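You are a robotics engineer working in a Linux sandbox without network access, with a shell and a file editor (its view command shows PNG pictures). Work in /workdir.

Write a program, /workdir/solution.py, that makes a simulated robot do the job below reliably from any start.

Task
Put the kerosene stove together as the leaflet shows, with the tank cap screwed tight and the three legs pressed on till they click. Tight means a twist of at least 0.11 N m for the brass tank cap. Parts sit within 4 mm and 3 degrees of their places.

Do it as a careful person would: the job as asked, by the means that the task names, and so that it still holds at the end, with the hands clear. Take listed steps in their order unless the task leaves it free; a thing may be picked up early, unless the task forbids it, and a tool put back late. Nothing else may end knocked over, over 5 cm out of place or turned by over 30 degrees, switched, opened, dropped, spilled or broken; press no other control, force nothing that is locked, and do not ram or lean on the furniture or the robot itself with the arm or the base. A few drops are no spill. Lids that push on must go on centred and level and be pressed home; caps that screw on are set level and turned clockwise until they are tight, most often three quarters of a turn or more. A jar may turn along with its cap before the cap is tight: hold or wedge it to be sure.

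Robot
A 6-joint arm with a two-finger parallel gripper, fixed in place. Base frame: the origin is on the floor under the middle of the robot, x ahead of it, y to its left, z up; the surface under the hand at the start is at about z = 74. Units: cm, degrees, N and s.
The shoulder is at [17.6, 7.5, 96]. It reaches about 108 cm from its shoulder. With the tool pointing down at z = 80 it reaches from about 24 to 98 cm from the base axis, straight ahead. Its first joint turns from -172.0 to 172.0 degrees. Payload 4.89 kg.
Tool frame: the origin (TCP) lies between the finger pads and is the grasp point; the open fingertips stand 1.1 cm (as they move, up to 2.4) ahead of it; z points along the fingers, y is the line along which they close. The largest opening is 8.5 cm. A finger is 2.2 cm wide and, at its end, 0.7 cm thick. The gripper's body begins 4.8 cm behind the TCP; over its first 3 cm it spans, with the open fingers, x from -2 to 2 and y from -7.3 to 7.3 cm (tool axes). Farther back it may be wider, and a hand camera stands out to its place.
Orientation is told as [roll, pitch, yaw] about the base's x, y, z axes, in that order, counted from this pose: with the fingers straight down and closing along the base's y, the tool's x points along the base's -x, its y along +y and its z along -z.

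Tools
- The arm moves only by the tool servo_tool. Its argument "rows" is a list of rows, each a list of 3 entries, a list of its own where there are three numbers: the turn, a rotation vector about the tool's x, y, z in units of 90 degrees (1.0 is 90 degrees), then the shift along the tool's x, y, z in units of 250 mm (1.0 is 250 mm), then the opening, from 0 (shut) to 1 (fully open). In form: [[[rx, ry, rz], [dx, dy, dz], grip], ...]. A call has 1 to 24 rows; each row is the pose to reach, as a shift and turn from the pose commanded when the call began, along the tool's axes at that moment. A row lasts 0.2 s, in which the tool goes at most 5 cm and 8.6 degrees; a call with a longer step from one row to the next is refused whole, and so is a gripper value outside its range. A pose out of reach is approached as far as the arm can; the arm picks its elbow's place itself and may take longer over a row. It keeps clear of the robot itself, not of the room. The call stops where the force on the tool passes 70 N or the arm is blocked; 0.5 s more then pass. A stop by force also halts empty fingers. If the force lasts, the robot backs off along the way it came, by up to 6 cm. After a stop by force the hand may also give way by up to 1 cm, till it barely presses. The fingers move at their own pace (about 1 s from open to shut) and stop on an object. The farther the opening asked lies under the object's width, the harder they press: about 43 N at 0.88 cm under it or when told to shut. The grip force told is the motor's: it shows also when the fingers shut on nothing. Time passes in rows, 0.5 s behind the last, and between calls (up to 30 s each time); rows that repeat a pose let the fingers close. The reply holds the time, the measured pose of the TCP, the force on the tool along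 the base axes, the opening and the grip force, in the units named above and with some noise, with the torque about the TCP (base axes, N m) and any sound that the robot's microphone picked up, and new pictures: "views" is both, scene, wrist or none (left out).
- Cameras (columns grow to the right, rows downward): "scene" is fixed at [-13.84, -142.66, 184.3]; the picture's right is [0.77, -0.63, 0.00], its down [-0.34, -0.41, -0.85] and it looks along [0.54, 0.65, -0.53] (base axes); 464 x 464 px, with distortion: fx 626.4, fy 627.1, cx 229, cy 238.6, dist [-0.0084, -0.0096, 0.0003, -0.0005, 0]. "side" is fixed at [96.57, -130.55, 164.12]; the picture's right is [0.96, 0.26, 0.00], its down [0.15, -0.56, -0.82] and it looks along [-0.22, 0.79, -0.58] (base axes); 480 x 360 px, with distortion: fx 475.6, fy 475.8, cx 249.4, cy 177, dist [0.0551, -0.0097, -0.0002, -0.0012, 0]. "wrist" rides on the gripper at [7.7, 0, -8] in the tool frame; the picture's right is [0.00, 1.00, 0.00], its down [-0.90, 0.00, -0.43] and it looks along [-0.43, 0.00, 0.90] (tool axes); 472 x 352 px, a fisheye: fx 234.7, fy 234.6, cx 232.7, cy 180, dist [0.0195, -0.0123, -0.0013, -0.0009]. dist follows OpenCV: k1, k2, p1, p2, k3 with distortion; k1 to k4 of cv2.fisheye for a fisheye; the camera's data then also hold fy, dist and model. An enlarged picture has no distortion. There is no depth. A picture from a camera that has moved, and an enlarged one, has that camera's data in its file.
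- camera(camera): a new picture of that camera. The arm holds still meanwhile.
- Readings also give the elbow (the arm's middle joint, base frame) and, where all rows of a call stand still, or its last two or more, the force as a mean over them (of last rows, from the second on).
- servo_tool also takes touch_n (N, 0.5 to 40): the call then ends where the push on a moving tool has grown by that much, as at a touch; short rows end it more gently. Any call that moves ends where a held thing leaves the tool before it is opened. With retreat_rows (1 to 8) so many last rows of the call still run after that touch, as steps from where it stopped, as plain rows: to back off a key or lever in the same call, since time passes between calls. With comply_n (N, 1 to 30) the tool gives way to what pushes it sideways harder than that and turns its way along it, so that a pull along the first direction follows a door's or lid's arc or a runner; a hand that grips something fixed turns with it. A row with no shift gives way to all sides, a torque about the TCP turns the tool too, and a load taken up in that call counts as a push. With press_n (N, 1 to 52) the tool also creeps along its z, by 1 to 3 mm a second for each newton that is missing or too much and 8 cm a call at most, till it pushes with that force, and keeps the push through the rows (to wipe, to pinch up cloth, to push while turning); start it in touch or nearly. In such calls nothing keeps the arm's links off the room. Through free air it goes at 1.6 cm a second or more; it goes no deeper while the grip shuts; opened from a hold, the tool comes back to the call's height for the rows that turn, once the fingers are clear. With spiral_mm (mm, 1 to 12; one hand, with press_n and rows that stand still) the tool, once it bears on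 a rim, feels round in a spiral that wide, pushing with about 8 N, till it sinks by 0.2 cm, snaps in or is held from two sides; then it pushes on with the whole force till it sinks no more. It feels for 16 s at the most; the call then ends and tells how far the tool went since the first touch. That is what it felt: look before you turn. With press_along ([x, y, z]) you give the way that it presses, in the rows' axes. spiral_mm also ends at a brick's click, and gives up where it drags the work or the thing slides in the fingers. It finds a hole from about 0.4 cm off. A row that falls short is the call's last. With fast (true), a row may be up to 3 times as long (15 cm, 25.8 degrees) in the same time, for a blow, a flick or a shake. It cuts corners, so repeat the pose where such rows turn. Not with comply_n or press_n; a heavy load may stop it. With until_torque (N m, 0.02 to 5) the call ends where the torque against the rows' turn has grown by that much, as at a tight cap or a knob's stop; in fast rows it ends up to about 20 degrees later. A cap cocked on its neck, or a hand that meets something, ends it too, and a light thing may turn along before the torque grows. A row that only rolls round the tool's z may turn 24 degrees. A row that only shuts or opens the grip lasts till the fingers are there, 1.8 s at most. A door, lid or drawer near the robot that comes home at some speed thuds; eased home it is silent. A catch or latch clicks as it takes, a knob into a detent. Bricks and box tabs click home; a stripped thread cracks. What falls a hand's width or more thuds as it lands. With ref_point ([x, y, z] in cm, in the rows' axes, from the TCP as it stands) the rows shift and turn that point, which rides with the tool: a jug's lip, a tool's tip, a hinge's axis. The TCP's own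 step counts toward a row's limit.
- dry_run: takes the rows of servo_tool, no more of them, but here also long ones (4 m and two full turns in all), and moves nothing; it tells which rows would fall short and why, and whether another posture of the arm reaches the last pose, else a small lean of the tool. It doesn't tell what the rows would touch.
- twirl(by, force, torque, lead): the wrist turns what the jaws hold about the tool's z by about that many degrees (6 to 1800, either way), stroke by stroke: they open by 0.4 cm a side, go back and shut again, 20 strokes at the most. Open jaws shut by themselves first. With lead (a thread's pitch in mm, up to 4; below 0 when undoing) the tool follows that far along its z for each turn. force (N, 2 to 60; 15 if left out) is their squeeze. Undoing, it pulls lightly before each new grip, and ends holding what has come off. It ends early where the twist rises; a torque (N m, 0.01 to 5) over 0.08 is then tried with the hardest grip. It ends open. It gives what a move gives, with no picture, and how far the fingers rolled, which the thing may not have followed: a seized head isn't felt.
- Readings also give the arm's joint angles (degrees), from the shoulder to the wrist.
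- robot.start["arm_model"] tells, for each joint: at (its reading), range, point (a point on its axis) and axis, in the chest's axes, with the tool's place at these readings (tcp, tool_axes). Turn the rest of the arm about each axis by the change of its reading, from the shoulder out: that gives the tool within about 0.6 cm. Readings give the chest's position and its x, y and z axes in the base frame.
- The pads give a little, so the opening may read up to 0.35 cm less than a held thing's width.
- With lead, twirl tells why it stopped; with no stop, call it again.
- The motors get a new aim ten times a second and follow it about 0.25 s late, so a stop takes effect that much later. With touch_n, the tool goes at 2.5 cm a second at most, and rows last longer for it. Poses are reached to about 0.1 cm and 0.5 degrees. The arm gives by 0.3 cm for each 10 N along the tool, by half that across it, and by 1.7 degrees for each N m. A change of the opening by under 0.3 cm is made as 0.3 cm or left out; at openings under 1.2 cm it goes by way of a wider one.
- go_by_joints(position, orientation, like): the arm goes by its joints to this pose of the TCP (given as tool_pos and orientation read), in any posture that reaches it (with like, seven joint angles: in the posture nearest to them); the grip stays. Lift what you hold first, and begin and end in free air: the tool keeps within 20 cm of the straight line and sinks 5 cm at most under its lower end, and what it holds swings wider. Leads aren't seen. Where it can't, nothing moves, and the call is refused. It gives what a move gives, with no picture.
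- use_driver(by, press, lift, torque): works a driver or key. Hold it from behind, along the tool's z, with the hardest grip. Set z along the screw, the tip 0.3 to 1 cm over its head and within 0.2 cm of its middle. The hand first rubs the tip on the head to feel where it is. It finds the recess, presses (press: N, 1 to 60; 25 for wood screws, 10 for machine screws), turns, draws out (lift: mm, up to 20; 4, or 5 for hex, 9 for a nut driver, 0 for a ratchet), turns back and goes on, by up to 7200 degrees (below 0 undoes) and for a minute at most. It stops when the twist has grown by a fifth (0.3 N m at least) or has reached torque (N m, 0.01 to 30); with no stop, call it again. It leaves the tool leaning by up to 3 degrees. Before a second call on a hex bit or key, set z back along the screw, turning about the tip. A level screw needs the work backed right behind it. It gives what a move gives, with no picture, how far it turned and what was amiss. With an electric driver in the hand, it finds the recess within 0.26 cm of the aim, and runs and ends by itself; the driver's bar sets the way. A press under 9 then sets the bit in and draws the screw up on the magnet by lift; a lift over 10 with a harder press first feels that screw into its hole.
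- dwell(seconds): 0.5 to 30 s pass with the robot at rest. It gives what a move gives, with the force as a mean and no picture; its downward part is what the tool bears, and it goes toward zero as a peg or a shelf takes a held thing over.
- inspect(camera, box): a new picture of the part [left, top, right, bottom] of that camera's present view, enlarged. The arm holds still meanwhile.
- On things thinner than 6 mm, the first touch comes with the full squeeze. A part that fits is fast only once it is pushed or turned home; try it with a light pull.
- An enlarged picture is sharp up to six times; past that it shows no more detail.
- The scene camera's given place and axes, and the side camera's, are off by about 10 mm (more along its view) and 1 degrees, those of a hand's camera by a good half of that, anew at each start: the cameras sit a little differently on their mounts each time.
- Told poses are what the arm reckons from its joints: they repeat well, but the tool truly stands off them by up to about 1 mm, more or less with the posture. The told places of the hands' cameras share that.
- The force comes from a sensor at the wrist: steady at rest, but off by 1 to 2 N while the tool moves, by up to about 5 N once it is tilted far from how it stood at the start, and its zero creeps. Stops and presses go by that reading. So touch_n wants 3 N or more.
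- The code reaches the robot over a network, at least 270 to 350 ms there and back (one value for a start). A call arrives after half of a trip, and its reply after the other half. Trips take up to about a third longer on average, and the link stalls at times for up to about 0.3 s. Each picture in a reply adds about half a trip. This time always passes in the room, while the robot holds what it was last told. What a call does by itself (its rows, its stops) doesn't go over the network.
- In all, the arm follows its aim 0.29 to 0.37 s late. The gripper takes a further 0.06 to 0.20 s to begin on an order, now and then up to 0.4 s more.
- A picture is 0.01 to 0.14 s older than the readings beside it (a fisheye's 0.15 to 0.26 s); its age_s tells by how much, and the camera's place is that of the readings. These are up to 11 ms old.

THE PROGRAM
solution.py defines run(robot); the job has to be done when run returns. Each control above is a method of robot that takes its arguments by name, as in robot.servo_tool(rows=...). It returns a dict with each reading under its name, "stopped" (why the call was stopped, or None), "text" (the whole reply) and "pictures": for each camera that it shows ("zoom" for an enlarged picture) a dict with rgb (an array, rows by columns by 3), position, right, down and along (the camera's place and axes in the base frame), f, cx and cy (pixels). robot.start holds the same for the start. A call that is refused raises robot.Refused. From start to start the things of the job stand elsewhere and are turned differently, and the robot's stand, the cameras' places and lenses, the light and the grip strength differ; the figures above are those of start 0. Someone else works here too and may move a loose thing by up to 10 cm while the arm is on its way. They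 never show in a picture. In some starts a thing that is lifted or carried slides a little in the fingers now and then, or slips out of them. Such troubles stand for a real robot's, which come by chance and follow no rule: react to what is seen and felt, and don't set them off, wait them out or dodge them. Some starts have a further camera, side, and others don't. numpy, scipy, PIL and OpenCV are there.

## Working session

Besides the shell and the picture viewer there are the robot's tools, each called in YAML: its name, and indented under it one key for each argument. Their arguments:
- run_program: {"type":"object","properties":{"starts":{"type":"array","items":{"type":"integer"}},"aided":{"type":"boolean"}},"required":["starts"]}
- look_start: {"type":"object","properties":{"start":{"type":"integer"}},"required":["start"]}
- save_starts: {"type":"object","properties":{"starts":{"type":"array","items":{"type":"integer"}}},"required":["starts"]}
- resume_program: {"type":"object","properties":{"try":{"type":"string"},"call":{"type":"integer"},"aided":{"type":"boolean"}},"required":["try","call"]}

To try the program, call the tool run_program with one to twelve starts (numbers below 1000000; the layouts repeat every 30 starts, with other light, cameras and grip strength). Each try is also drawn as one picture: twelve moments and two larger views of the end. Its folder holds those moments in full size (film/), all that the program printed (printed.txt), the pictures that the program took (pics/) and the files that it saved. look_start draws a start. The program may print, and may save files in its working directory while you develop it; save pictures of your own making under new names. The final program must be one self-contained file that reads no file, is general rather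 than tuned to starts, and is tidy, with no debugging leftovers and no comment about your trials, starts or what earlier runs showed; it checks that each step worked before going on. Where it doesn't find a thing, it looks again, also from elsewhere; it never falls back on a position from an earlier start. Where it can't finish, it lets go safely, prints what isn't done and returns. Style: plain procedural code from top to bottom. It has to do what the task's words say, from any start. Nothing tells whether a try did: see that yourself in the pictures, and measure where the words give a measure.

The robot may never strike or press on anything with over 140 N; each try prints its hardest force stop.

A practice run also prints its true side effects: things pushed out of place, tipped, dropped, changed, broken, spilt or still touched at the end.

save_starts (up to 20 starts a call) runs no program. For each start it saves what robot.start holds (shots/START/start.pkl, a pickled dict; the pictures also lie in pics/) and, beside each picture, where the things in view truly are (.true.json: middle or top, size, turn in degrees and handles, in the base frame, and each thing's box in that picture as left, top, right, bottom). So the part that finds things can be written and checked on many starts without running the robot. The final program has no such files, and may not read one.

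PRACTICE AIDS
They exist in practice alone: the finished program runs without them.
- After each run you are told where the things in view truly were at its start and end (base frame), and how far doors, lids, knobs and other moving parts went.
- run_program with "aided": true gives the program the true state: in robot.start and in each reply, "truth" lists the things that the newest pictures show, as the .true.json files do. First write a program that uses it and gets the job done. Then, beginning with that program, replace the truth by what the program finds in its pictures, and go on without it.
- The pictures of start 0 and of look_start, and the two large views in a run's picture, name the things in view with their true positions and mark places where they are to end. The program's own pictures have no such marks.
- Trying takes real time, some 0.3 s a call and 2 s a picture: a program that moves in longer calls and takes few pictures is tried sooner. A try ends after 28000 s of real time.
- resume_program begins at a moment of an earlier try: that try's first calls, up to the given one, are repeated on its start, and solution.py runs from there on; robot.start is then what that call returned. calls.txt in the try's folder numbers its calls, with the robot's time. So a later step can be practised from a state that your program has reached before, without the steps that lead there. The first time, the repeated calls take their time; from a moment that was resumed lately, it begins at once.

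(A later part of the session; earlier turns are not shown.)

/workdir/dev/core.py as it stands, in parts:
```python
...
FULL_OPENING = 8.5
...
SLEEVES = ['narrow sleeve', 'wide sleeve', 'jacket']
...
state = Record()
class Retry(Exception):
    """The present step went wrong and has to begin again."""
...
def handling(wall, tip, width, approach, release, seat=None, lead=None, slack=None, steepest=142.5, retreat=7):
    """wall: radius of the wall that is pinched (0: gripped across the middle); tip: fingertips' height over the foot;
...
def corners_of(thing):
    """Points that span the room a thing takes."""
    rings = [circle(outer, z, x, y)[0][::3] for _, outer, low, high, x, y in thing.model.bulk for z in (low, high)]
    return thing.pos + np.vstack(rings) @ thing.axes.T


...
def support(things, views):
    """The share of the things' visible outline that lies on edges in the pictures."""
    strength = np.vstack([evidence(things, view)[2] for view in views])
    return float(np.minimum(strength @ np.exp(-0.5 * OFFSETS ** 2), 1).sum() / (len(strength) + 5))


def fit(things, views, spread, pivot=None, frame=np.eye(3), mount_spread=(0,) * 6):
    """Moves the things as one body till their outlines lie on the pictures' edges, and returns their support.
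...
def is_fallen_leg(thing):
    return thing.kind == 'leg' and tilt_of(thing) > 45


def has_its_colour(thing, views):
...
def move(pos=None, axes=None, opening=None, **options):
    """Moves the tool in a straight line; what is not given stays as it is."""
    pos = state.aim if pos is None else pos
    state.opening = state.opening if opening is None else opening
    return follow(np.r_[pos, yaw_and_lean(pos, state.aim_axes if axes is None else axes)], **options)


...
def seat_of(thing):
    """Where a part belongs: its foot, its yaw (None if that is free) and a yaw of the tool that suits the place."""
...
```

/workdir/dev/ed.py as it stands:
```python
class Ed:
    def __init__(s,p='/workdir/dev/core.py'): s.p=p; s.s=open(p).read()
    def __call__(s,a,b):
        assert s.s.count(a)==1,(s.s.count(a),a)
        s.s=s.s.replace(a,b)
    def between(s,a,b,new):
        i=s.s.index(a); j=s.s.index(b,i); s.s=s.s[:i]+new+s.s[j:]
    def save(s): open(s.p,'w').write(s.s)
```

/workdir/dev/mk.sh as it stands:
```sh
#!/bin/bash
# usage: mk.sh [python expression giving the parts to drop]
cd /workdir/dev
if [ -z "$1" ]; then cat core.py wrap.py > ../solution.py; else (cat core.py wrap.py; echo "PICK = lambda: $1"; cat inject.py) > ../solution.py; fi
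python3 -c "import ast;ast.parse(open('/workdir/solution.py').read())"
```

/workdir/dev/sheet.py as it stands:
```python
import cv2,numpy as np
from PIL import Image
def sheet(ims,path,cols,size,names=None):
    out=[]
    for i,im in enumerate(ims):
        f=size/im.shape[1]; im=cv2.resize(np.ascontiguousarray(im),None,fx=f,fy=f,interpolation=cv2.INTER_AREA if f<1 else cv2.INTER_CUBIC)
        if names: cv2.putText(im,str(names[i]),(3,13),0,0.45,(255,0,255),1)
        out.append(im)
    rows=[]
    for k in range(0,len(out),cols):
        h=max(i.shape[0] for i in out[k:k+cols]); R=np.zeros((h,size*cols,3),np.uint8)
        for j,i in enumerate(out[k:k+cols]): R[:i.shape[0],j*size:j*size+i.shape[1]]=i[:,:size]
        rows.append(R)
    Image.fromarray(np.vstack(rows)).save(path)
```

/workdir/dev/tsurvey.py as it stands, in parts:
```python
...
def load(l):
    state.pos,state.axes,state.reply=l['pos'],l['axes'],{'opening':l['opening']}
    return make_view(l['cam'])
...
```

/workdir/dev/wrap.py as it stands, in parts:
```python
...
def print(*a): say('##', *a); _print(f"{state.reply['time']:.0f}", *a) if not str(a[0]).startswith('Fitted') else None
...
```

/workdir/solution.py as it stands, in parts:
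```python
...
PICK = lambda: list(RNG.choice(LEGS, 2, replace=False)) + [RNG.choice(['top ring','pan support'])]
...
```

```bash
cd /workdir/runs && awk '$1>594 && $1<810' 043_start14/trace.txt | grep -v "is_in_place\|follow_stove\|views_of\|measure_held\|best_match" | cut -c1-220; echo; awk '$1>484 && $1<640' 043_start3/trace.txt | grep -v "is_in_place\|follow_stove\|views_of\|measure_held\|best_match" | cut -c1-220; echo;  awk '$1>388 && $1<660' 043_start4/trace.txt | grep -v "is_in_place\|follow_stove\|views_of\|measure_held\|best_match" | cut -c1-220; cd ../dev; cp core.py core_final3.py; ./mk.sh "list(RNG.choice(['cap','narrow sleeve','spreader'], 2, replace=False)) + [RNG.choice(['wide sleeve','jacket'])]"
```

```text
 594.5   move carry p=[48.84, 0.27, 87.5] o=[0.1, 0.2, 38.4] F=[-0.7, -0.3, -0.8] w=3.67  the held thing left the tool (injected)
 594.5 ## INJECT leg 3 f=0.70 height 2.5 from tank 18.5
 594.5 ## Again: the leg 3 left the fingers.
 607.4 likely_poses ['leg 3', '', '', ''] -> [(array([43.85,  4.82, 74.88]), 89)]
 617.7 examine ['leg 3'] -> ('leg 3', array([48.3 ,  0.1 , 74.92]), 90, 0.34, 'err [-0.11 -0.03  0.02] true tilt 89')
 628.6 review_stove [] -> None
 628.6 choose_grasp ['leg 3'] -> (array([-1.8 ,  0.03, 10.94]), array([-45.93, -26.94, -26.08,   0.  ]), 4.0, 90)
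 642.6   fit confirm leg 3+0 v[100] s=0.32 pos=[47.91  0.08 74.92] d=[-0.39 -0.02  0.  ] tilt=90.0 yaw=135.4 err [-0.54 -0.09  0.02] true tilt 89 
 644.8 ## Again: the leg 3 is no longer where it was seen.
 658.5 likely_poses ['leg 3', '', '', ''] -> [(array([43.86,  4.36, 74.96]), 88), (array([54.69, -2.83, 77.74]), 113)]
 668.7 examine ['leg 3'] -> ('leg 3', array([48.25,  0.14, 74.92]), 90, 0.35, 'err [-0.17  0.01  0.02] true tilt 89')
 679.9 review_stove [] -> None
 679.9 choose_grasp ['leg 3'] -> (array([-1.8 ,  0.02, 10.94]), array([-45.83, -26.9 , -26.13,   0.  ]), 4.0, 90)
 694.0   fit confirm leg 3+0 v[110] s=0.42 pos=[48.34  0.33 74.92] d=[0.09 0.18 0.  ] tilt=90.0 yaw=135.0 err [-0.1   0.17  0.02] true tilt 89 
 696.2 ## Again: the leg 3 is no longer where it was seen.
 709.9 likely_poses ['leg 3', '', '', ''] -> [(array([42.8 ,  5.13, 75.46]), 95), (array([54.67, -2.06, 77.89]), 65)]
 720.3 examine ['leg 3'] -> ('leg 3', array([48.3 ,  0.08, 74.92]), 90, 0.36, 'err [-0.13 -0.06  0.02] true tilt 89')
 731.5 review_stove [] -> None
 731.5 choose_grasp ['leg 3'] -> (array([-1.77, -0.26, 10.94]), array([-45.68, -26.83, -26.2 ,   0.  ]), 4.0, 90)
 745.4   fit confirm leg 3+0 v[120] s=0.43 pos=[48.4   0.3  74.92] d=[0.1  0.21 0.  ] tilt=90.0 yaw=126.4 err [-0.06  0.13  0.02] true tilt 89 
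 747.6 ## Again: the leg 3 is no longer where it was seen.
 761.4 likely_poses ['leg 3', '', '', ''] -> [(array([42.79,  5.23, 75.12]), 92), (array([55.16, -2.  , 77.16]), 68)]
 771.5 examine ['leg 3'] -> ('leg 3', array([48.65,  0.44, 74.9 ]), 90, 0.34, 'err [ 0.21  0.28 -0.  ] true tilt 89')
 782.6 review_stove [] -> None
 782.6 choose_grasp ['leg 3'] -> (array([-1.7 ,  0.2 , 11.06]), array([134.38, -32.16, -31.47,   0.  ]), 4.0, 90)
 796.5   fit confirm leg 3+0 v[130] s=0.39 pos=[48.43  0.59 74.9 ] d=[-0.22  0.15  0.  ] tilt=90.0 yaw=140.6 err [ 0.03  0.48 -0.  ] true tilt 89 
 799.9   fit confirm leg 3+0 v[131] s=0.39 pos=[48.35  0.61 74.9 ] d=[-0.08  0.02  0.  ] tilt=90.0 yaw=140.4 err [-0.03  0.51 -0.  ] true tilt 89 
 802.5   move set_opening p=[40.71, 8.62, 76.66] o=[0.0, 44.8, 134.7] F=[-5.2, -2.4, -1.6] w=1.48  None
 804.7 ## Again: the leg 3 does not sit square in the fingers.
 804.7   carry [41.  9. 82.] [42.  4. 88.] [43. -1. 92.] [44. -5. 91.] [ 45. -10.  84.] [ 47. -14.  86.] [ 48. -19.  87.] [ 49. -23.  88.] [ 50. -28.  88.]

 484.5 ## Again: the leg 2 does not sit square in the fingers.
 484.5   carry [47. 16. 99.] [48. 13. 98.] [48. 11. 93.] [49.  9. 90.] [49.  6. 91.] [50.  4. 92.] [50.  2. 88.] [50. -0. 88.] [51. -3. 88.]
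 488.0   move carry p=[47.16, 15.51, 93.92] o=[0.3, -37.6, 38.0] F=[-0.6, 1.4, -0.1] w=0.0 thud stopped in row 6: the held thing left the tool; the commande
 488.0 ## Again: the leg 2 left the fingers.
 500.8 likely_poses ['leg 2', '', '', ''] -> [(array([45.78, 14.21, 74.96]), 88), (array([62.66,  1.88, 77.93]), 63)]
 511.1 examine ['leg 2'] -> ('leg 2', array([51.32, 17.95, 74.92]), 90, 0.32, 'err [0.15 0.18 0.02] true tilt 89')
 511.1 choose_grasp ['leg 2'] -> (array([-1.8 ,  0.25,  4.74]), array([ 35.37,  21.71, -30.58,   0.  ]), 4.0, 90)
 525.3   fit confirm leg 2+0 v[80] s=0.44 pos=[51.16 17.7  74.92] d=[-0.17 -0.25  0.  ] tilt=90.0 yaw=-137.2 err [-0.04 -0.03  0.02] true tilt 89 
 530.3   fit confirm leg 2+0 v[81] s=0.39 pos=[51.31 17.85 74.92] d=[0.15 0.15 0.  ] tilt=90.0 yaw=-137.3 err [0.11 0.13 0.02] true tilt 89 
 532.6 ## Again: the leg 2 is no longer where it was seen.
 545.5 likely_poses ['leg 2', '', '', ''] -> [(array([46.17, 14.35, 74.86]), 90), (array([62.2 ,  0.88, 78.44]), 113), (array([51.79, 22.4 , 75.36]), 88)]
 556.0 examine ['leg 2'] -> ('leg 2', array([51.35, 17.94, 74.89]), 90, 0.39, 'err [ 0.17  0.18 -0.01] true tilt 89')
 556.0 choose_grasp ['leg 2'] -> (array([-1.74, -0.49,  4.74]), array([ 35.33,  21.69, -30.59,   0.  ]), 4.0, 90)
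 570.3   fit confirm leg 2+0 v[89] s=0.41 pos=[51.19 17.69 74.89] d=[-0.15 -0.25  0.  ] tilt=90.0 yaw=-160.9 err [-0.   -0.05 -0.01] true tilt 89 
 575.3   fit confirm leg 2+0 v[90] s=0.36 pos=[51.2  17.81 74.89] d=[0.   0.12 0.  ] tilt=90.0 yaw=-161.1 err [-0.02  0.1  -0.01] true tilt 89 
 577.7 ## Again: the leg 2 is no longer where it was seen.
 590.6 likely_poses ['leg 2', '', '', ''] -> [(array([46.45, 14.51, 74.9 ]), 88), (array([62.8 ,  0.01, 77.53]), 63), (array([52.  , 21.94, 75.3 ]), 85)]
 601.4 examine ['leg 2'] -> ('leg 2', array([51.37, 17.96, 74.92]), 90, 0.37, 'err [0.19 0.19 0.02] true tilt 89')
 613.4 review_stove [] -> None
 613.4 choose_grasp ['leg 2'] -> (array([-1.8 ,  0.24,  4.74]), array([ 35.34,  21.69, -30.59,   0.  ]), 4.0, 90)
 624.5   fit confirm leg 2+0 v[100] s=0.44 pos=[51.13 17.69 74.92] d=[-0.23 -0.26  0.  ] tilt=90.0 yaw=-137.2 err [-0.06 -0.04  0.02] true tilt 89 
 629.7   fit confirm leg 2+0 v[101] s=0.37 pos=[51.15 17.78 74.92] d=[0.02 0.08 0.  ] tilt=90.0 yaw=-137.4 err [-0.05  0.05  0.02] true tilt 89 
 632.5   move set_opening p=[47.27, 14.89, 76.73] o=[-0.4, -37.6, 35.3] F=[-0.3, 1.4, 1.1] w=1.48  None
 634.7 ## Again: the leg 2 does not sit square in the fingers.
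 634.7   carry [47. 15. 85.] [48. 13. 85.] [48. 10. 86.] [48.  8. 86.] [48.  6. 82.] [49.  4. 82.] [49.  1. 82.] [49. -1. 82.] [51. -3. 82.]

 400.7 likely_poses ['leg 1', '', '', ''] -> [(array([75.19, 31.71, 80.81]), 3), (array([73.12,  8.11, 80.45]), 2), (array([60.13, 18.17, 75.99]), 90)]
 411.5 examine ['leg 1'] -> ('leg 1', array([75.37, 31.68, 75.4 ]), 0, 0.12, 'err [ -3.43  -0.02 -15.3 ] true tilt 2')
 420.4 examine ['leg 1'] -> ('leg 1', array([72.99,  7.88, 75.4 ]), 0, 0.03, 'err [  2.89   1.78 -15.4 ] true tilt 2')
 429.0 examine ['leg 1'] -> ('leg 1', array([61.39, 24.03, 74.91]), 90, 0.0, 'err [ 1.96 -8.57 -7.69] true tilt 0')
 453.1 likely_poses ['leg 1', '', '', ''] -> [(array([113.65, -54.25,  80.46]), 3), (array([ 97.21, -30.94,  94.62]), 3), (array([114.49,  64.27,  80.44]), 1)]
 483.1   move travel p=[95.47, -45.19, 101.05] o=[-0.1, -39.6, -26.7] F=[-2.7, 0.0, 0.7] w=8.53 thud None
 487.2 examine ['leg 1'] -> ('leg 1', array([114.87, -55.33,  75.4 ]), 0, 0.26, 'err [ 51.97 -34.53   5.  ] true tilt 66')
 495.7 examine ['leg 1'] -> ('leg 1', array([ 98.37, -31.33,  74.  ]), 0, 0.25, 'err [ 35.47 -10.53   3.6 ] true tilt 66')
 505.9 examine ['leg 1'] -> ('leg 1', array([114.3,  64.3,  74. ]), 0, 0.14, 'err [55.2 38.9 -1.4] true tilt 0')
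 530.2 likely_poses ['leg 1', '', '', ''] -> [(array([114.08, -55.46,  80.46]), 3), (array([ 62.66, -21.81,  77.71]), 115)]
 565.5 examine ['leg 1'] -> ('leg 1', array([115.19, -55.57,  74.  ]), 0, 0.25, 'err [ 52.29 -34.77   3.6 ] true tilt 66')
 574.5 examine ['leg 1'] -> ('leg 1', array([ 60.46, -26.92,  74.92]), 90, 0.35, 'err [ 0.73  0.35 -2.68] true tilt 66')
 574.5 choose_grasp ['leg 1'] -> (array([-1.77,  0.24,  3.8 ]), array([63.85, -0.  ,  0.  ,  0.  ]), 4.0, 90)
 589.0   fit confirm leg 1+0 v[103] s=0.29 pos=[ 60.5  -26.77  74.92] d=[0.05 0.15 0.  ] tilt=90.0 yaw=72.2 err [ 0.72  0.52 -2.68] true tilt 66 
 592.6   fit confirm leg 1+0 v[104] s=0.46 pos=[ 60.92 -26.78  74.92] d=[ 0.42 -0.02  0.  ] tilt=90.0 yaw=75.0 err [ 0.82  0.65 -2.68] true tilt 66 
 595.2   move set_opening p=[62.17, -23.29, 76.69] o=[0.1, 0.0, 64.0] F=[0.1, -0.4, 0.0] w=1.45  None
 597.4 ## Again: the leg 1 does not sit square in the fingers.
 597.4   carry [ 62. -23. 101.] [ 60. -26.  96.] [ 58. -28.  90.] [ 56. -30.  84.] [ 55. -33.  79.] [ 56. -36.  79.] [ 56. -39.  79.] [ 57. -42.  79.] [ 58. -45.  79.]
 610.3   move lower_till_touch p=[57.73, -44.77, 76.68] o=[0.0, 0.0, -37.8] F=[0.4, -0.7, -0.2] w=1.45  stopped in row 11: the force on the tool changed by as much 
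 613.3   move set_opening p=[57.74, -44.75, 76.75] o=[0.0, 0.0, -37.8] F=[0.1, -0.4, -0.5] w=4.0  None
 615.0 put_on_table [] -> leg 1
 622.7 examine ['leg 1'] -> ('leg 1', array([ 54.61, -41.88,  74.89]), 90, 0.33, 'err [ 0.38  0.26 -0.01] true tilt 89')
 635.8 review_stove [] -> None
 635.8 choose_grasp ['leg 1'] -> (array([-1.8 ,  0.25,  7.74]), array([-39.27,  23.74,  29.03,  -0.  ]), 4.0, 90)
 650.3   fit confirm leg 1+0 v[112] s=0.38 pos=[ 54.39 -42.13  74.89] d=[-0.22 -0.25  0.  ] tilt=90.0 yaw=-31.1 err [ 0.19  0.05 -0.01] true tilt 89 
 654.0   fit confirm leg 1+0 v[113] s=0.41 pos=[ 54.48 -42.2   74.89] d=[ 0.09 -0.07  0.  ] tilt=90.0 yaw=-31.3 err [ 0.27 -0.03 -0.01] true tilt 89 
 656.6   move set_opening p=[60.44, -46.98, 76.7] o=[-0.3, 37.5, -39.4] F=[2.7, -0.2, -0.2] w=1.48  None
 658.9 ## Again: the leg 1 does not sit square in the fingers.
 658.9   carry [ 60. -47.  80.] [ 60. -46.  81.] [ 59. -45.  82.] [ 59. -44.  83.] [ 58. -42.  84.] [ 57. -41.  84.] [ 57. -40.  85.] [ 56. -39.  85.] [ 56. -38.  84.]
```

run_program:
  starts: [24,13,18,7,21,10]
  aided: true

```text
start 24: the program ran to its end; ended at 861 s after 406 calls; force stops 0; side effects: none; picture: runs/044_start24/film.png
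truly, at the start (base frame, cm): stove tank middle [66.5, -13.8, 79.1], turned -84.0 degrees; narrow flame sleeve middle [50.7, -46.1, 77.3], turned -64.0 degrees; wide flame sleeve middle [47.4, -66.8, 78.1], turned -71.0 degrees; heat jacket middle [82.3, -64.5, 78.9], turned 122.0 degrees; flame spreader middle [36.5, -22.9, 75.1], turned 4.0 degrees; stove top ring middle [75.8, 27.2, 74.8], turned 171.0 degrees; pan support middle [71.9, -42.8, 75.6], turned 103.0 degrees; brass tank cap middle [41.1, -11.2, 74.7], turned -15.0 degrees; stove leg middle [56.2, 19.1, 82.6], turned -94.0 degrees; stove leg middle [55.9, 13.3, 82.6], turned -94.0 degrees; stove leg middle [55.5, 7.5, 82.6], turned -94.0 degrees; peg board middle [55.9, 13.3, 75.4], turned -94.0 degrees
truly, at the end (base frame, cm): stove tank middle [66.6, -13.9, 79.1], turned -86.0 degrees; narrow flame sleeve middle [66.6, -13.9, 86.7], turned -9.0 degrees; wide flame sleeve middle [66.6, -13.9, 87.5], turned 20.0 degrees; heat jacket middle [66.7, -13.8, 88.3], turned -103.0 degrees; flame spreader middle [66.6, -13.8, 90.5], turned -120.0 degrees; stove top ring middle [66.7, -14.0, 93.1], turned 154.0 degrees; pan support middle [66.7, -13.9, 94.1], turned 95.0 degrees; brass tank cap middle [56.5, -16.5, 81.2], turned 15.0 degrees; stove leg middle [61.9, -23.7, 86.2], turned -45.0 degrees; stove leg middle [60.5, -5.0, 86.2], turned 135.0 degrees; stove leg middle [77.4, -13.1, 86.2], turned 36.0 degrees; stove leaflet middle [94.9, -15.0, 87.3], turned -90.0 degrees; peg board middle [55.9, 13.3, 75.4], turned -94.0 degrees
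204 INJECT narrow sleeve f=0.40 height 6.1 from tank 21.3
204 Again: the narrow sleeve left the fingers.
285 INJECT spreader f=0.65 height 12.9 from tank 13.6
285 Again: the spreader left the fingers.
328 Again: the spreader does not sit square in the fingers.
444 INJECT wide sleeve f=0.74 height 7.0 from tank 19.0
444 Again: the wide sleeve left the fingers.
524 Again: the jacket left the fingers.
858 The stove is put together.
cpu 68 pics 139 leaflet gap 5.7 827 pan support

start 13: the program ran to its end; ended at 780 s after 349 calls; force stops 0; side effects: none; picture: runs/044_start13/film.png
truly, at the start (base frame, cm): stove tank middle [73.6, -12.4, 79.1], turned -101.0 degrees; narrow flame sleeve middle [41.9, -42.1, 77.3], turned -69.0 degrees; wide flame sleeve middle [50.5, -59.7, 78.1], turned -20.0 degrees; heat jacket middle [71.4, -65.3, 78.9], turned 84.0 degrees; flame spreader middle [49.1, -9.1, 75.1], turned -40.0 degrees; stove top ring middle [77.5, 22.0, 74.8], turned 90.0 degrees; pan support middle [75.8, -40.5, 75.6], turned -66.0 degrees; brass tank cap middle [44.5, 1.9, 74.7], turned 81.0 degrees; stove leg middle [59.5, 18.3, 82.6], turned -90.0 degrees; stove leg middle [59.5, 12.5, 82.6], turned -90.0 degrees; stove leg middle [59.5, 6.7, 82.6], turned -90.0 degrees; peg board middle [59.5, 12.5, 75.4], turned -90.0 degrees
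truly, at the end (base frame, cm): stove tank middle [73.9, -12.7, 79.1], turned -101.0 degrees; narrow flame sleeve middle [73.8, -12.6, 86.7], turned -9.0 degrees; wide flame sleeve middle [74.0, -12.7, 87.5], turned 41.0 degrees; heat jacket middle [73.8, -12.8, 88.3], turned 173.0 degrees; flame spreader middle [73.7, -12.7, 90.5], turned 0.0 degrees; stove top ring middle [73.9, -12.8, 93.0], turned 18.0 degrees; pan support middle [73.8, -12.7, 94.1], turned -11.0 degrees; brass tank cap middle [63.5, -12.5, 81.2], turned 135.0 degrees; stove leg middle [66.8, -20.8, 86.2], turned -41.0 degrees; stove leg middle [70.4, -2.5, 86.2], turned 123.0 degrees; stove leg middle [84.5, -14.8, 86.2], turned 25.0 degrees; stove leaflet middle [100.4, -19.5, 87.3], turned -90.0 degrees; peg board middle [59.5, 12.5, 75.4], turned -90.0 degrees
89 INJECT cap f=0.39 height 3.2 from tank 23.4
89 Again: the cap left the fingers.
300 INJECT spreader f=0.70 height 16.6 from tank 11.3
300 Again: the spreader left the fingers.
434 INJECT jacket f=0.55 height 5.6 from tank 33.9
434 Again: the jacket left the fingers.
777 The stove is put together.
cpu 55 pics 122 leaflet gap 6.0 745 pan support

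start 18: the program ran to its end; ended at 771 s after 344 calls; force stops 0; side effects: kompor outer on the floor; picture: runs/044_start18/film.png
truly, at the start (base frame, cm): stove tank middle [65.0, -10.0, 79.1], turned -90.0 degrees; narrow flame sleeve middle [53.8, -39.7, 77.3], turned 136.0 degrees; wide flame sleeve middle [67.7, -57.3, 78.1], turned 36.0 degrees; heat jacket middle [84.7, -58.5, 78.9], turned 95.0 degrees; flame spreader middle [42.0, -7.3, 75.1], turned -41.0 degrees; stove top ring middle [74.1, 20.6, 74.8], turned -71.0 degrees; pan support middle [74.0, -33.5, 75.6], turned -45.0 degrees; brass tank cap middle [38.7, 3.2, 74.7], turned -134.0 degrees; stove leg middle [54.5, 23.3, 82.6], turned -90.0 degrees; stove leg middle [54.5, 17.5, 82.6], turned -90.0 degrees; stove leg middle [54.5, 11.7, 82.6], turned -90.0 degrees
truly, at the end (base frame, cm): stove tank middle [65.0, -10.1, 79.1], turned -91.0 degrees; narrow flame sleeve middle [65.1, -10.0, 86.7], turned -124.0 degrees; wide flame sleeve middle [-104.8, 58.3, 5.0], turned 110.0 degrees; heat jacket middle [84.7, -58.5, 78.9], turned 95.0 degrees; flame spreader middle [65.0, -10.1, 90.5], turned -76.0 degrees; stove top ring middle [74.1, 20.6, 74.8], turned -71.0 degrees; pan support middle [74.0, -33.5, 75.6], turned -45.0 degrees; brass tank cap middle [54.8, -11.7, 81.2], turned -133.0 degrees; stove leg middle [54.5, 23.3, 82.6], turned -90.0 degrees; stove leg middle [54.5, 17.5, 82.6], turned -90.0 degrees; stove leg middle [54.5, 11.7, 82.6], turned -90.0 degrees; stove leaflet middle [95.7, -12.0, 87.3], turned -89.0 degrees; peg board middle [54.5, 17.5, 75.4], turned -90.0 degrees
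197 INJECT narrow sleeve f=0.69 height 14.8 from tank 12.4
197 Again: the narrow sleeve left the fingers.
281 INJECT spreader f=0.62 height 16.3 from tank 11.2
281 Again: the spreader left the fingers.
373 INJECT wide sleeve f=0.93 height 19.9 from tank 9.6
373 Again: the wide sleeve left the fingers.
422 Again: the fingers did not close on the wide sleeve.
486 Again: the wide sleeve is no longer where it was seen.
524 Again: the wide sleeve is no longer where it was seen.
578 Again: the wide sleeve is no longer where it was seen.
618 Again: the wide sleeve is no longer where it was seen.
653 Again: the wide sleeve is no longer where it was seen.
688 Again: the wide sleeve is no longer where it was seen.
728 Again: the wide sleeve is no longer where it was seen.
769 Again: the wide sleeve is no longer where it was seen.
769 Stopped: the wide sleeve could not be fitted. Not done: wide sleeve, jacket, leg 1, leg 2, leg 3, top ring, pan support
cpu 76 pics 139 leaflet gap 7.2 444 None

start 7: the program ran to its end; ended at 848 s after 378 calls; force stops 0; side effects: none; picture: runs/044_start7/film.png
truly, at the start (base frame, cm): stove tank middle [65.0, -10.0, 79.1], turned -90.0 degrees; narrow flame sleeve middle [50.2, -40.3, 77.3], turned -92.0 degrees; wide flame sleeve middle [52.6, -58.5, 78.1], turned -146.0 degrees; heat jacket middle [78.8, -60.3, 78.9], turned 30.0 degrees; flame spreader middle [46.8, -29.2, 75.1], turned 108.0 degrees; stove top ring middle [68.8, 20.8, 74.8], turned -74.0 degrees; pan support middle [74.0, -33.5, 75.6], turned -45.0 degrees; brass tank cap middle [48.5, 37.6, 74.7], turned 157.0 degrees; stove leg middle [41.7, 20.7, 82.6], turned -76.0 degrees; stove leg middle [43.1, 15.1, 82.6], turned -76.0 degrees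; stove leg middle [44.5, 9.5, 82.6], turned -76.0 degrees
truly, at the end (base frame, cm): stove tank middle [65.1, -10.0, 79.1], turned -92.0 degrees; narrow flame sleeve middle [65.1, -10.0, 86.7], turned 84.0 degrees; wide flame sleeve middle [65.2, -9.9, 87.5], turned -85.0 degrees; heat jacket middle [65.1, -10.0, 88.3], turned 115.0 degrees; flame spreader middle [65.1, -10.0, 90.5], turned 150.0 degrees; stove top ring middle [65.2, -10.0, 93.1], turned -92.0 degrees; pan support middle [65.1, -10.0, 94.1], turned -2.0 degrees; brass tank cap middle [54.8, -11.3, 81.2], turned 137.0 degrees; stove leg middle [59.3, -19.1, 86.2], turned -33.0 degrees; stove leg middle [60.1, -0.4, 86.2], turned -78.0 degrees; stove leg middle [75.9, -10.4, 86.2], turned 32.0 degrees; stove leaflet middle [95.8, -8.9, 87.3], turned -91.0 degrees
92 INJECT cap f=0.40 height 8.4 from tank 34.3
92 Again: the cap left the fingers.
263 INJECT narrow sleeve f=0.87 height 14.8 from tank 7.2
263 Again: the narrow sleeve left the fingers.
310 Again: the narrow sleeve does not sit square in the fingers.
511 INJECT jacket f=0.78 height 20.1 from tank 13.8
511 Again: the jacket left the fingers.
845 The stove is put together.
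cpu 57 pics 126 leaflet gap 3.1 810 pan support

start 21: the program ran to its end; ended at 811 s after 374 calls; force stops 0; side effects: none; picture: runs/044_start21/film.png
truly, at the start (base frame, cm): stove tank middle [70.1, 8.1, 79.1], turned -92.0 degrees; narrow flame sleeve middle [51.5, -22.8, 77.3], turned -113.0 degrees; wide flame sleeve middle [64.8, -44.3, 78.1], turned 177.0 degrees; heat jacket middle [83.7, -44.3, 78.9], turned -68.0 degrees; flame spreader middle [49.8, -6.3, 75.1], turned -43.0 degrees; stove top ring middle [86.4, 44.7, 74.8], turned 25.0 degrees; pan support middle [75.0, -20.2, 75.6], turned -39.0 degrees; brass tank cap middle [66.6, 49.4, 74.7], turned 67.0 degrees; stove leg middle [51.2, 39.3, 82.6], turned -82.0 degrees; stove leg middle [52.0, 33.6, 82.6], turned -82.0 degrees; stove leg middle [52.8, 27.8, 82.6], turned -82.0 degrees
truly, at the end (base frame, cm): stove tank middle [70.2, 7.2, 79.1], turned -96.0 degrees; narrow flame sleeve middle [70.3, 7.2, 86.7], turned 150.0 degrees; wide flame sleeve middle [70.2, 7.2, 87.5], turned -124.0 degrees; heat jacket middle [70.3, 7.2, 88.3], turned -26.0 degrees; flame spreader middle [70.2, 7.1, 90.5], turned -62.0 degrees; stove top ring middle [70.2, 7.2, 93.0], turned 25.0 degrees; pan support middle [70.2, 7.2, 94.1], turned -6.0 degrees; brass tank cap middle [59.8, 6.5, 81.2], turned 41.0 degrees; stove leg middle [63.9, -1.6, 86.2], turned -58.0 degrees; stove leg middle [65.8, 17.1, 86.2], turned 123.0 degrees; stove leg middle [81.0, 6.1, 86.2], turned -127.0 degrees; stove leaflet middle [100.3, 3.9, 87.3], turned -90.0 degrees
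219 INJECT narrow sleeve f=0.95 height 14.8 from tank 2.3
219 Again: the narrow sleeve left the fingers.
306 INJECT spreader f=0.51 height 12.7 from tank 13.4
306 Again: the spreader left the fingers.
354 Again: the spreader left the fingers.
442 INJECT wide sleeve f=0.62 height 2.4 from tank 29.3
442 Again: the wide sleeve left the fingers.
808 The stove is put together.
cpu 60 pics 130 leaflet gap 6.2 736 top ring

start 10: the program ran to its end; ended at 852 s after 376 calls; force stops 0; side effects: none; picture: runs/044_start10/film.png
truly, at the start (base frame, cm): stove tank middle [70.0, 5.0, 79.1], turned -90.0 degrees; narrow flame sleeve middle [52.5, -24.0, 77.3], turned 175.0 degrees; wide flame sleeve middle [57.4, -43.3, 78.1], turned -149.0 degrees; heat jacket middle [89.1, -44.5, 78.9], turned -94.0 degrees; flame spreader middle [43.0, 0.9, 75.1], turned -87.0 degrees; stove top ring middle [78.0, 34.0, 74.8], turned -70.0 degrees; pan support middle [76.7, -19.6, 75.6], turned -46.0 degrees; brass tank cap middle [62.4, 53.7, 74.7], turned 62.0 degrees; stove leg middle [49.8, 31.0, 82.6], turned -121.0 degrees; stove leg middle [46.8, 26.1, 82.6], turned -121.0 degrees; stove leg middle [43.8, 21.1, 82.6], turned -121.0 degrees; peg board middle [46.8, 26.1, 75.4], turned -121.0 degrees
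truly, at the end (base frame, cm): stove tank middle [70.1, 5.0, 79.1], turned -90.0 degrees; narrow flame sleeve middle [70.2, 5.0, 86.7], turned -135.0 degrees; wide flame sleeve middle [70.2, 5.0, 87.5], turned -80.0 degrees; heat jacket middle [70.2, 5.1, 88.3], turned -3.0 degrees; flame spreader middle [70.1, 4.9, 90.5], turned -77.0 degrees; stove top ring middle [70.1, 4.9, 93.0], turned -90.0 degrees; pan support middle [70.0, 5.0, 94.1], turned -89.0 degrees; brass tank cap middle [59.9, 3.2, 81.2], turned 42.0 degrees; stove leg middle [64.8, -4.4, 86.2], turned -92.0 degrees; stove leg middle [64.7, 14.3, 86.2], turned 132.0 degrees; stove leg middle [80.9, 5.1, 86.2], turned -116.0 degrees; stove leaflet middle [100.7, 7.7, 87.3], turned -91.0 degrees
211 INJECT narrow sleeve f=0.48 height 9.1 from tank 18.5
211 Again: the narrow sleeve left the fingers.
298 INJECT spreader f=0.93 height 18.5 from tank 4.9
298 Again: the spreader left the fingers.
376 Again: the wide sleeve is no longer where it was seen.
398 INJECT wide sleeve f=0.24 height 2.5 from tank 45.3
398 Again: the wide sleeve left the fingers.
849 The stove is put together.
cpu 57 pics 129 leaflet gap 2.1 753 top ring
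```

```bash
cd /workdir/runs && awk '$1>372 && $1<530' 044_start18/trace.txt | grep -v "is_in_place\|follow_stove\|views_of\|measure_held\|best_match" | cut -c1-230; python3 - <<'EOF'
import pickle,sys
sys.path.insert(0,'/workdir/dev')
from sheet import sheet
L=pickle.load(open('/workdir/runs/044_start18/log.pkl','rb'))
idx=[i for i,l in enumerate(L) if 373<l['time']<490]
for i in idx:
    print(i,round(L[i]['time']),L[i]['tag'][:18],[(u['centre'],u['tilt']) for u in L[i]['truth'] if 'wide' in u['name']])
idx=idx[:16]
sheet([L[i]['cam']['rgb'] for i in idx],'/workdir/dev/t.png',4,400,[f"{i} {L[i]['tag']}" for i in idx])
EOF
```

```text
 372.6   move carry p=[60.94, -23.91, 103.2] o=[-0.1, 0.2, -12.1] F=[0.1, -0.3, 0.2] w=1.2  the held thing left the tool (injected)
 372.6 ## INJECT wide sleeve f=0.93 height 19.9 from tank 9.6
 372.6 ## Again: the wide sleeve left the fingers.
 374.5   move travel p=[60.95, -23.91, 107.19] o=[-0.1, 0.2, -12.1] F=[-0.3, -0.6, 0.4] w=0.0 thud, thud None
 384.7 likely_poses ['wide sleeve', '', '', ''] -> [(array([ 64.96, -10.13,  84.65]), 23), (array([ 82.96, -11.91,  84.42]), 49), (array([ 69.17, -30.36,  82.17]), 53)]
 393.2 examine ['wide sleeve'] -> ('wide sleeve', array([66.77, -8.82, 80.44]), 30, 0.56, 'err [169.82 -68.14  79.  ] true tilt 90')
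 400.8 review_stove [] -> None
 400.8 choose_grasp ['wide sleeve'] -> (array([3.96, 2.95, 9.28]), array([-104.85,   14.91,  -25.68,    0.  ]), 2.4, 30)
 412.5   fit confirm wide sleeve+0 v[64] s=0.42 pos=[66.05 -8.26 80.44] d=[-0.73  0.56  0.  ] tilt=29.7 yaw=127.7 err [169.08 -67.56  79.  ] true tilt 90 
 416.1   fit confirm wide sleeve+0 v[65] s=0.35 pos=[66.1  -8.28 80.44] d=[ 0.05 -0.02  0.  ] tilt=29.7 yaw=127.8 err [169.13 -67.58  79.  ] true tilt 90 
 418.3   move set_opening p=[57.68, -8.94, 86.84] o=[22.1, 20.7, -100.4] F=[0.0, -0.9, 1.0] w=0.0  None
 420.3   move set_opening p=[57.68, -8.94, 86.84] o=[22.1, 20.7, -100.4] F=[0.1, -0.6, 0.9] w=2.39  None
 422.1 ## Again: the fingers did not close on the wide sleeve.
 436.7 likely_poses ['wide sleeve', '', '', ''] -> [(array([85.1 , -0.65, 82.19]), 40), (array([ 64.98, -10.01,  84.14]), 8), (array([86.42, -8.16, 90.14]), 25)]
 447.4 examine ['wide sleeve'] -> ('wide sleeve', array([81.87, -1.28, 79.59]), 36, 0.18, 'err [189.06 -59.68  77.92] true tilt 90')
 456.5 examine ['wide sleeve'] -> ('wide sleeve', array([ 65.08, -10.47,  81.68]), 13, 0.47, 'err [169.01 -68.42  80.67] true tilt 90')
 466.6 examine ['wide sleeve'] -> ('wide sleeve', array([86.03, -7.97, 74.  ]), 0, 0.09, 'err [190.83 -66.27  73.1 ] true tilt 90')
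 474.8 review_stove [] -> None
 474.8 choose_grasp ['wide sleeve'] -> (array([ 4.89, -0.73,  9.28]), array([-82.31,  -5.03, -12.25,   0.  ]), 2.4, 13)
 483.3   fit confirm wide sleeve+0 v[77] s=0.22 pos=[ 64.85 -10.61  81.68] d=[-0.23 -0.14  0.  ] tilt=13.2 yaw=-162.9 err [168.77 -68.57  80.67] true tilt 90 
 485.7 ## Again: the wide sleeve is no longer where it was seen.
 497.7 likely_poses ['wide sleeve', '', '', ''] -> [(array([ 64.99, -10.03,  84.96]), 9), (array([83.71, -8.51, 87.35]), 2), (array([ 86.26, -16.48,  91.17]), 33)]
 507.0 examine ['wide sleeve'] -> ('wide sleeve', array([ 63.7 , -10.75,  82.14]), 7, 0.54, 'err [168.39 -68.56  81.21] true tilt 90')
 514.5 review_stove [] -> None
 514.5 choose_grasp ['wide sleeve'] -> (array([0.65, 4.9 , 9.28]), array([-77.38,  -6.8 ,  -1.52,   0.  ]), 1.6, 7)
 521.5   fit confirm wide sleeve+0 v[85] s=0.27 pos=[ 63.61 -10.57  82.14] d=[-0.09  0.17  0.  ] tilt=7.0 yaw=110.5 err [168.3  -68.39  81.21] true tilt 90 
 523.8 ## Again: the wide sleeve is no longer where it was seen.
57 376 looks_for look_at [([-59.4, -2.0, 5.1], 90)]
58 379 looks_for look_at [([-104.8, 58.3, 5.0], 90)]
59 385 looks_for look_at [([-104.8, 58.3, 5.0], 90)]
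60 390 examine look_at [([-104.8, 58.3, 5.0], 90)]
61 393 examine look_at [([-104.8, 58.3, 5.0], 90)]
62 397 views_of_stove loo [([-104.8, 58.3, 5.0], 90)]
63 401 views_of_stove loo [([-104.8, 58.3, 5.0], 90)]
64 412 fit_part pick_up [([-104.8, 58.3, 5.0], 90)]
65 416 fit_part pick_up [([-104.8, 58.3, 5.0], 90)]
66 428 looks_for look_at [([-104.8, 58.3, 5.0], 90)]
67 431 looks_for look_at [([-104.8, 58.3, 5.0], 90)]
68 437 looks_for look_at [([-104.8, 58.3, 5.0], 90)]
69 444 examine look_at [([-104.8, 58.3, 5.0], 90)]
70 447 examine look_at [([-104.8, 58.3, 5.0], 90)]
71 452 examine look_at [([-104.8, 58.3, 5.0], 90)]
72 456 examine look_at [([-104.8, 58.3, 5.0], 90)]
73 463 examine look_at [([-104.8, 58.3, 5.0], 90)]
74 467 examine look_at [([-104.8, 58.3, 5.0], 90)]
75 471 views_of_stove loo [([-104.8, 58.3, 5.0], 90)]
76 475 views_of_stove loo [([-104.8, 58.3, 5.0], 90)]
77 483 fit_part pick_up [([-104.8, 58.3, 5.0], 90)]
78 489 looks_for look_at [([-104.8, 58.3, 5.0], 90)]
```

View /workdir/dev/t.png

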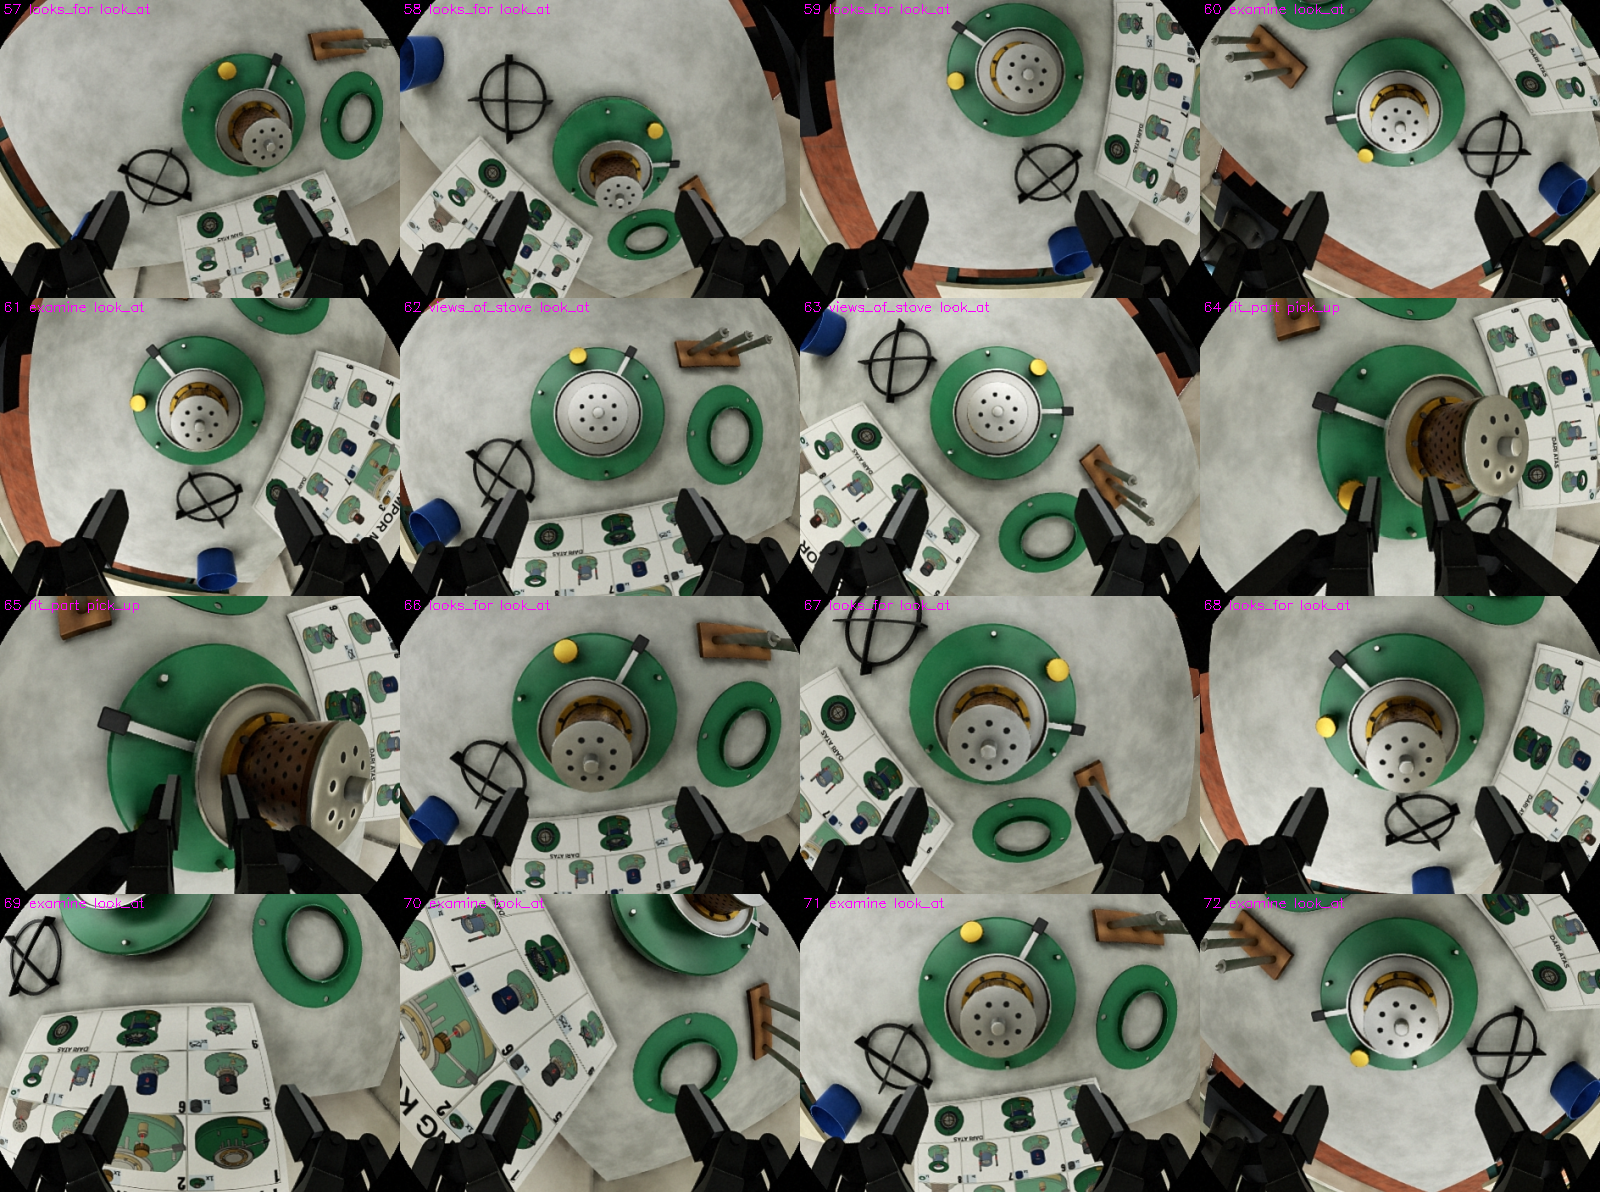

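```bash
cd /workdir/dev && cat > e6.py <<'EOF'
from ed import Ed
e=Ed()
e("""    found = fit([thing], [view], spread)
    if found > 0.45 or found > (0.12 if is_fallen_leg(thing) else 0.3) and has_its_colour(thing, [view]):
""","""    found, (least, plenty) = fit([thing], [view], spread), (0.12, 0.3) if is_fallen_leg(thing) else (0.3, 0.45)
    if found > plenty or found > least and has_its_colour(thing, [view]):
""")
e('''def examine(guess):
''','''def cuts_through_tray(thing):
    """Whether a sleeve in this pose would reach through the burner's tray, whose rim looks much like its own."""
    x, y, z = (corners_of(thing) - state.things['tank'].pos).T
    return thing.kind in SLEEVES and ((np.hypot(x, y) < 6) & (z < thing.handling.seat - 0.7)).any()


def examine(guess):
''')
e("""    thing.support = support([thing], close_views) * has_its_colour(thing, views)
""","""    thing.support = support([thing], close_views) * (has_its_colour(thing, views) and not cuts_through_tray(thing))
""")
e.save()
EOF
python3 e6.py; awk 'length>122' core.py; grep -h "examine \['\(wide sleeve\|narrow sleeve\|jacket\)" ../runs/0[234]*/trace.txt | awk -F'array' '{print $2}' | grep -v "74\.  *\]" | awk '{print}' | grep -E " (8[0-9]|9[0-9])\.[0-9 ]*\]\)" | cut -c1-110 | head -50
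```

```text
([66.77, -8.82, 80.44]), 30, 0.56, 'err [169.82 -68.14  79.  ] true tilt 90')
([ 65.08, -10.47,  81.68]), 13, 0.47, 'err [169.01 -68.42  80.67] true tilt 90')
([ 63.7 , -10.75,  82.14]), 7, 0.54, 'err [168.39 -68.56  81.21] true tilt 90')
([64.78, -9.87, 81.85]), 10, 0.49, 'err [168.88 -68.17  80.89] true tilt 90')
([ 86.  , -14.83,  87.53]), 27, 0.19, 'err [192.67 -72.98  86.18] true tilt 90')
([64.31, -9.44, 82.06]), 7, 0.5, 'err [168.68 -67.93  81.13] true tilt 90')
([ 63.76, -10.64,  82.13]), 6, 0.54, 'err [168.41 -68.51  81.2 ] true tilt 90')
([64.03, -8.98, 82.3 ]), 8, 0.54, 'err [168.51 -67.73  81.36] true tilt 90')
([ 63.55, -10.94,  82.31]), 8, 0.52, 'err [168.26 -68.68  81.37] true tilt 90')
```

```bash
cd /workdir/runs && grep -A3 "INJECT \(narrow\|wide\|jacket\)" 0*/trace.txt | grep -A3 "from tank [0-9]\.[0-9]" | grep "INJECT\|examine\|search" | cut -c1-200; grep -h "INJECT" -A4 044_start21/trace.txt 044_start7/trace.txt | cut -c1-200 | head -30
```

```text
028_start8/trace.txt: 209.2 ## INJECT narrow sleeve f=0.92 height 14.8 from tank 4.9
028_start8/trace.txt- 230.9 examine ['narrow sleeve'] -> ('narrow sleeve', array([ 56.84, -34.14,  74.  ]), 0, 0.54, 'err [-0.06 -0.04  0.  ] true tilt 180')
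028_start8/trace.txt: 403.4 ## INJECT jacket f=0.90 height 20.2 from tank 8.4
028_start8/trace.txt- 415.9 search_any_pose ['jacket', '', '', ''] -> None
030_start15/trace.txt: 212.4 ## INJECT narrow sleeve f=0.87 height 14.8 from tank 9.9
030_start15/trace.txt- 234.6 examine ['narrow sleeve'] -> ('narrow sleeve', array([ 69.8 , -17.68,  74.  ]), 0, 0.64, 'err [ 0.1  -0.08  0.  ] true tilt 0')
030_start17/trace.txt: 205.8 ## INJECT narrow sleeve f=0.79 height 14.8 from tank 7.0
030_start17/trace.txt- 227.6 examine ['narrow sleeve'] -> ('narrow sleeve', array([ 63.39, -18.63,  77.58]), 90, 0.73, 'err [-0.03 -0.02 -0.02] true tilt 90')
030_start18/trace.txt: 214.6 ## INJECT narrow sleeve f=0.97 height 14.8 from tank 2.4
030_start18/trace.txt- 235.8 examine ['narrow sleeve'] -> ('narrow sleeve', array([ 53.32, -31.97,  74.  ]), 0, 0.59, 'err [-0.08  0.03  0.  ] true tilt 180')
030_start19/trace.txt: 220.8 ## INJECT narrow sleeve f=0.84 height 14.8 from tank 7.2
030_start19/trace.txt- 242.8 examine ['narrow sleeve'] -> ('narrow sleeve', array([ 53.95, -32.52,  74.  ]), 0, 0.47, 'err [ 1.45  1.68 -2.9 ] true tilt 0')
044_start18/trace.txt: 372.6 ## INJECT wide sleeve f=0.93 height 19.9 from tank 9.6
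044_start21/trace.txt: 218.8 ## INJECT narrow sleeve f=0.95 height 14.8 from tank 2.3
044_start21/trace.txt- 239.2 examine ['narrow sleeve'] -> ('narrow sleeve', array([ 67.72, -13.75,  75.76]), 27, 0.47, 'err [-0.06 -0.02  0.09] true tilt 152')
044_start7/trace.txt: 263.1 ## INJECT narrow sleeve f=0.87 height 14.8 from tank 7.2
044_start7/trace.txt- 285.3 examine ['narrow sleeve'] -> ('narrow sleeve', array([ 54.73, -32.16,  77.58]), 90, 0.64, 'err [-0.07 -0.03 -0.02] true tilt 90')
 218.8 ## INJECT narrow sleeve f=0.95 height 14.8 from tank 2.3
 218.8 ## Again: the narrow sleeve left the fingers.
 230.5 likely_poses ['narrow sleeve', '', '', ''] -> [(array([ 66.61, -12.75,  78.8 ]), 31)]
 239.2 examine ['narrow sleeve'] -> ('narrow sleeve', array([ 67.72, -13.75,  75.76]), 27, 0.47, 'err [-0.06 -0.02  0.09] true tilt 152')
 239.2 best_match [''] -> ('narrow sleeve', array([ 67.72, -13.75,  75.76]), 27, 0.47, 'err [-0.06 -0.02  0.09] true tilt 152')
--
 306.1 ## INJECT spreader f=0.51 height 12.7 from tank 13.4
 306.1 ## Again: the spreader left the fingers.
 317.9 likely_poses ['spreader', '', '', ''] -> [(array([55.5 , -2.24, 75.03]), 6)]
 326.5 examine ['spreader'] -> ('spreader', array([55.54, -2.28, 74.  ]), 0, 0.76, 'err [-0.06  0.02  0.  ] true tilt 0')
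 326.5 best_match [''] -> ('spreader', array([55.54, -2.28, 74.  ]), 0, 0.76, 'err [-0.06  0.02  0.  ] true tilt 0')
--
 441.9 ## INJECT wide sleeve f=0.62 height 2.4 from tank 29.3
 441.9 ## Again: the wide sleeve left the fingers.
 453.6 likely_poses ['wide sleeve', '', '', ''] -> [(array([ 54.15, -23.73,  78.17]), 1)]
 462.5 examine ['wide sleeve'] -> ('wide sleeve', array([ 54.11, -23.7 ,  74.  ]), 0, 0.48, 'err [0.01 0.   0.  ] true tilt 0')
 462.5 best_match [''] -> ('wide sleeve', array([ 54.11, -23.7 ,  74.  ]), 0, 0.48, 'err [0.01 0.   0.  ] true tilt 0')
--
  92.2 ## INJECT cap f=0.40 height 8.4 from tank 34.3
  92.2 ## Again: the cap left the fingers.
 104.8 likely_poses ['cap', '', '', ''] -> [(array([49.13, 28.25, 75.03]), 14)]
 114.5 examine ['cap'] -> ('cap', array([49.06, 28.22, 73.95]), 0, 0.63, 'err [-0.04 -0.08  0.  ] true tilt 0')
 114.5 best_match [''] -> ('cap', array([49.06, 28.22, 73.95]), 0, 0.63, 'err [-0.04 -0.08  0.  ] true tilt 0')
--
 263.1 ## INJECT narrow sleeve f=0.87 height 14.8 from tank 7.2
 263.1 ## Again: the narrow sleeve left the fingers.
 276.2 likely_poses ['narrow sleeve', '', '', ''] -> [(array([ 55.96, -29.22,  77.55]), 90)]
 285.3 examine ['narrow sleeve'] -> ('narrow sleeve', array([ 54.73, -32.16,  77.58]), 90, 0.64, 'err [-0.07 -0.03 -0.02] true tilt 90')
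 285.3 best_match [''] -> ('narrow sleeve', array([ 54.73, -32.16,  77.58]), 90, 0.64, 'err [-0.07 -0.03 -0.02] true tilt 90')
--
```

```bash
cd /workdir/dev && sed -i 's/(z < thing.handling.seat - 0.7)/(z < thing.handling.seat - 1.2)/' core.py && cp core.py core_final4.py && cat > inject2.py <<'EOF'

# ======== DROP INJECTION OVER THE SEAT
RNG = np.random.default_rng()
PLAN = set(PICK())
_line_up = line_up
def line_up(thing):
    if thing.name in PLAN and thing.pos[2] < seat_of(thing)[0][2] + thing.handling.lead + 1:
        PLAN.discard(thing.name); w = state.reply['opening']; state.held = None
        print(f'INJECT {thing.name} over seat {thing.pos[2] - seat_of(thing)[0][2]:.1f}')
        move(opening=min(w + 0.6, FULL_OPENING), wait=3)
        raise Retry(f'the {thing.name} left the fingers')
    return _line_up(thing)
EOF
(cat core.py wrap.py; echo "PICK = lambda: ['cap','narrow sleeve','spreader','wide sleeve','jacket',RNG.choice(LEGS),'top ring','pan support']"; cat inject2.py) > ../solution.py
```

```text
(no output)
```

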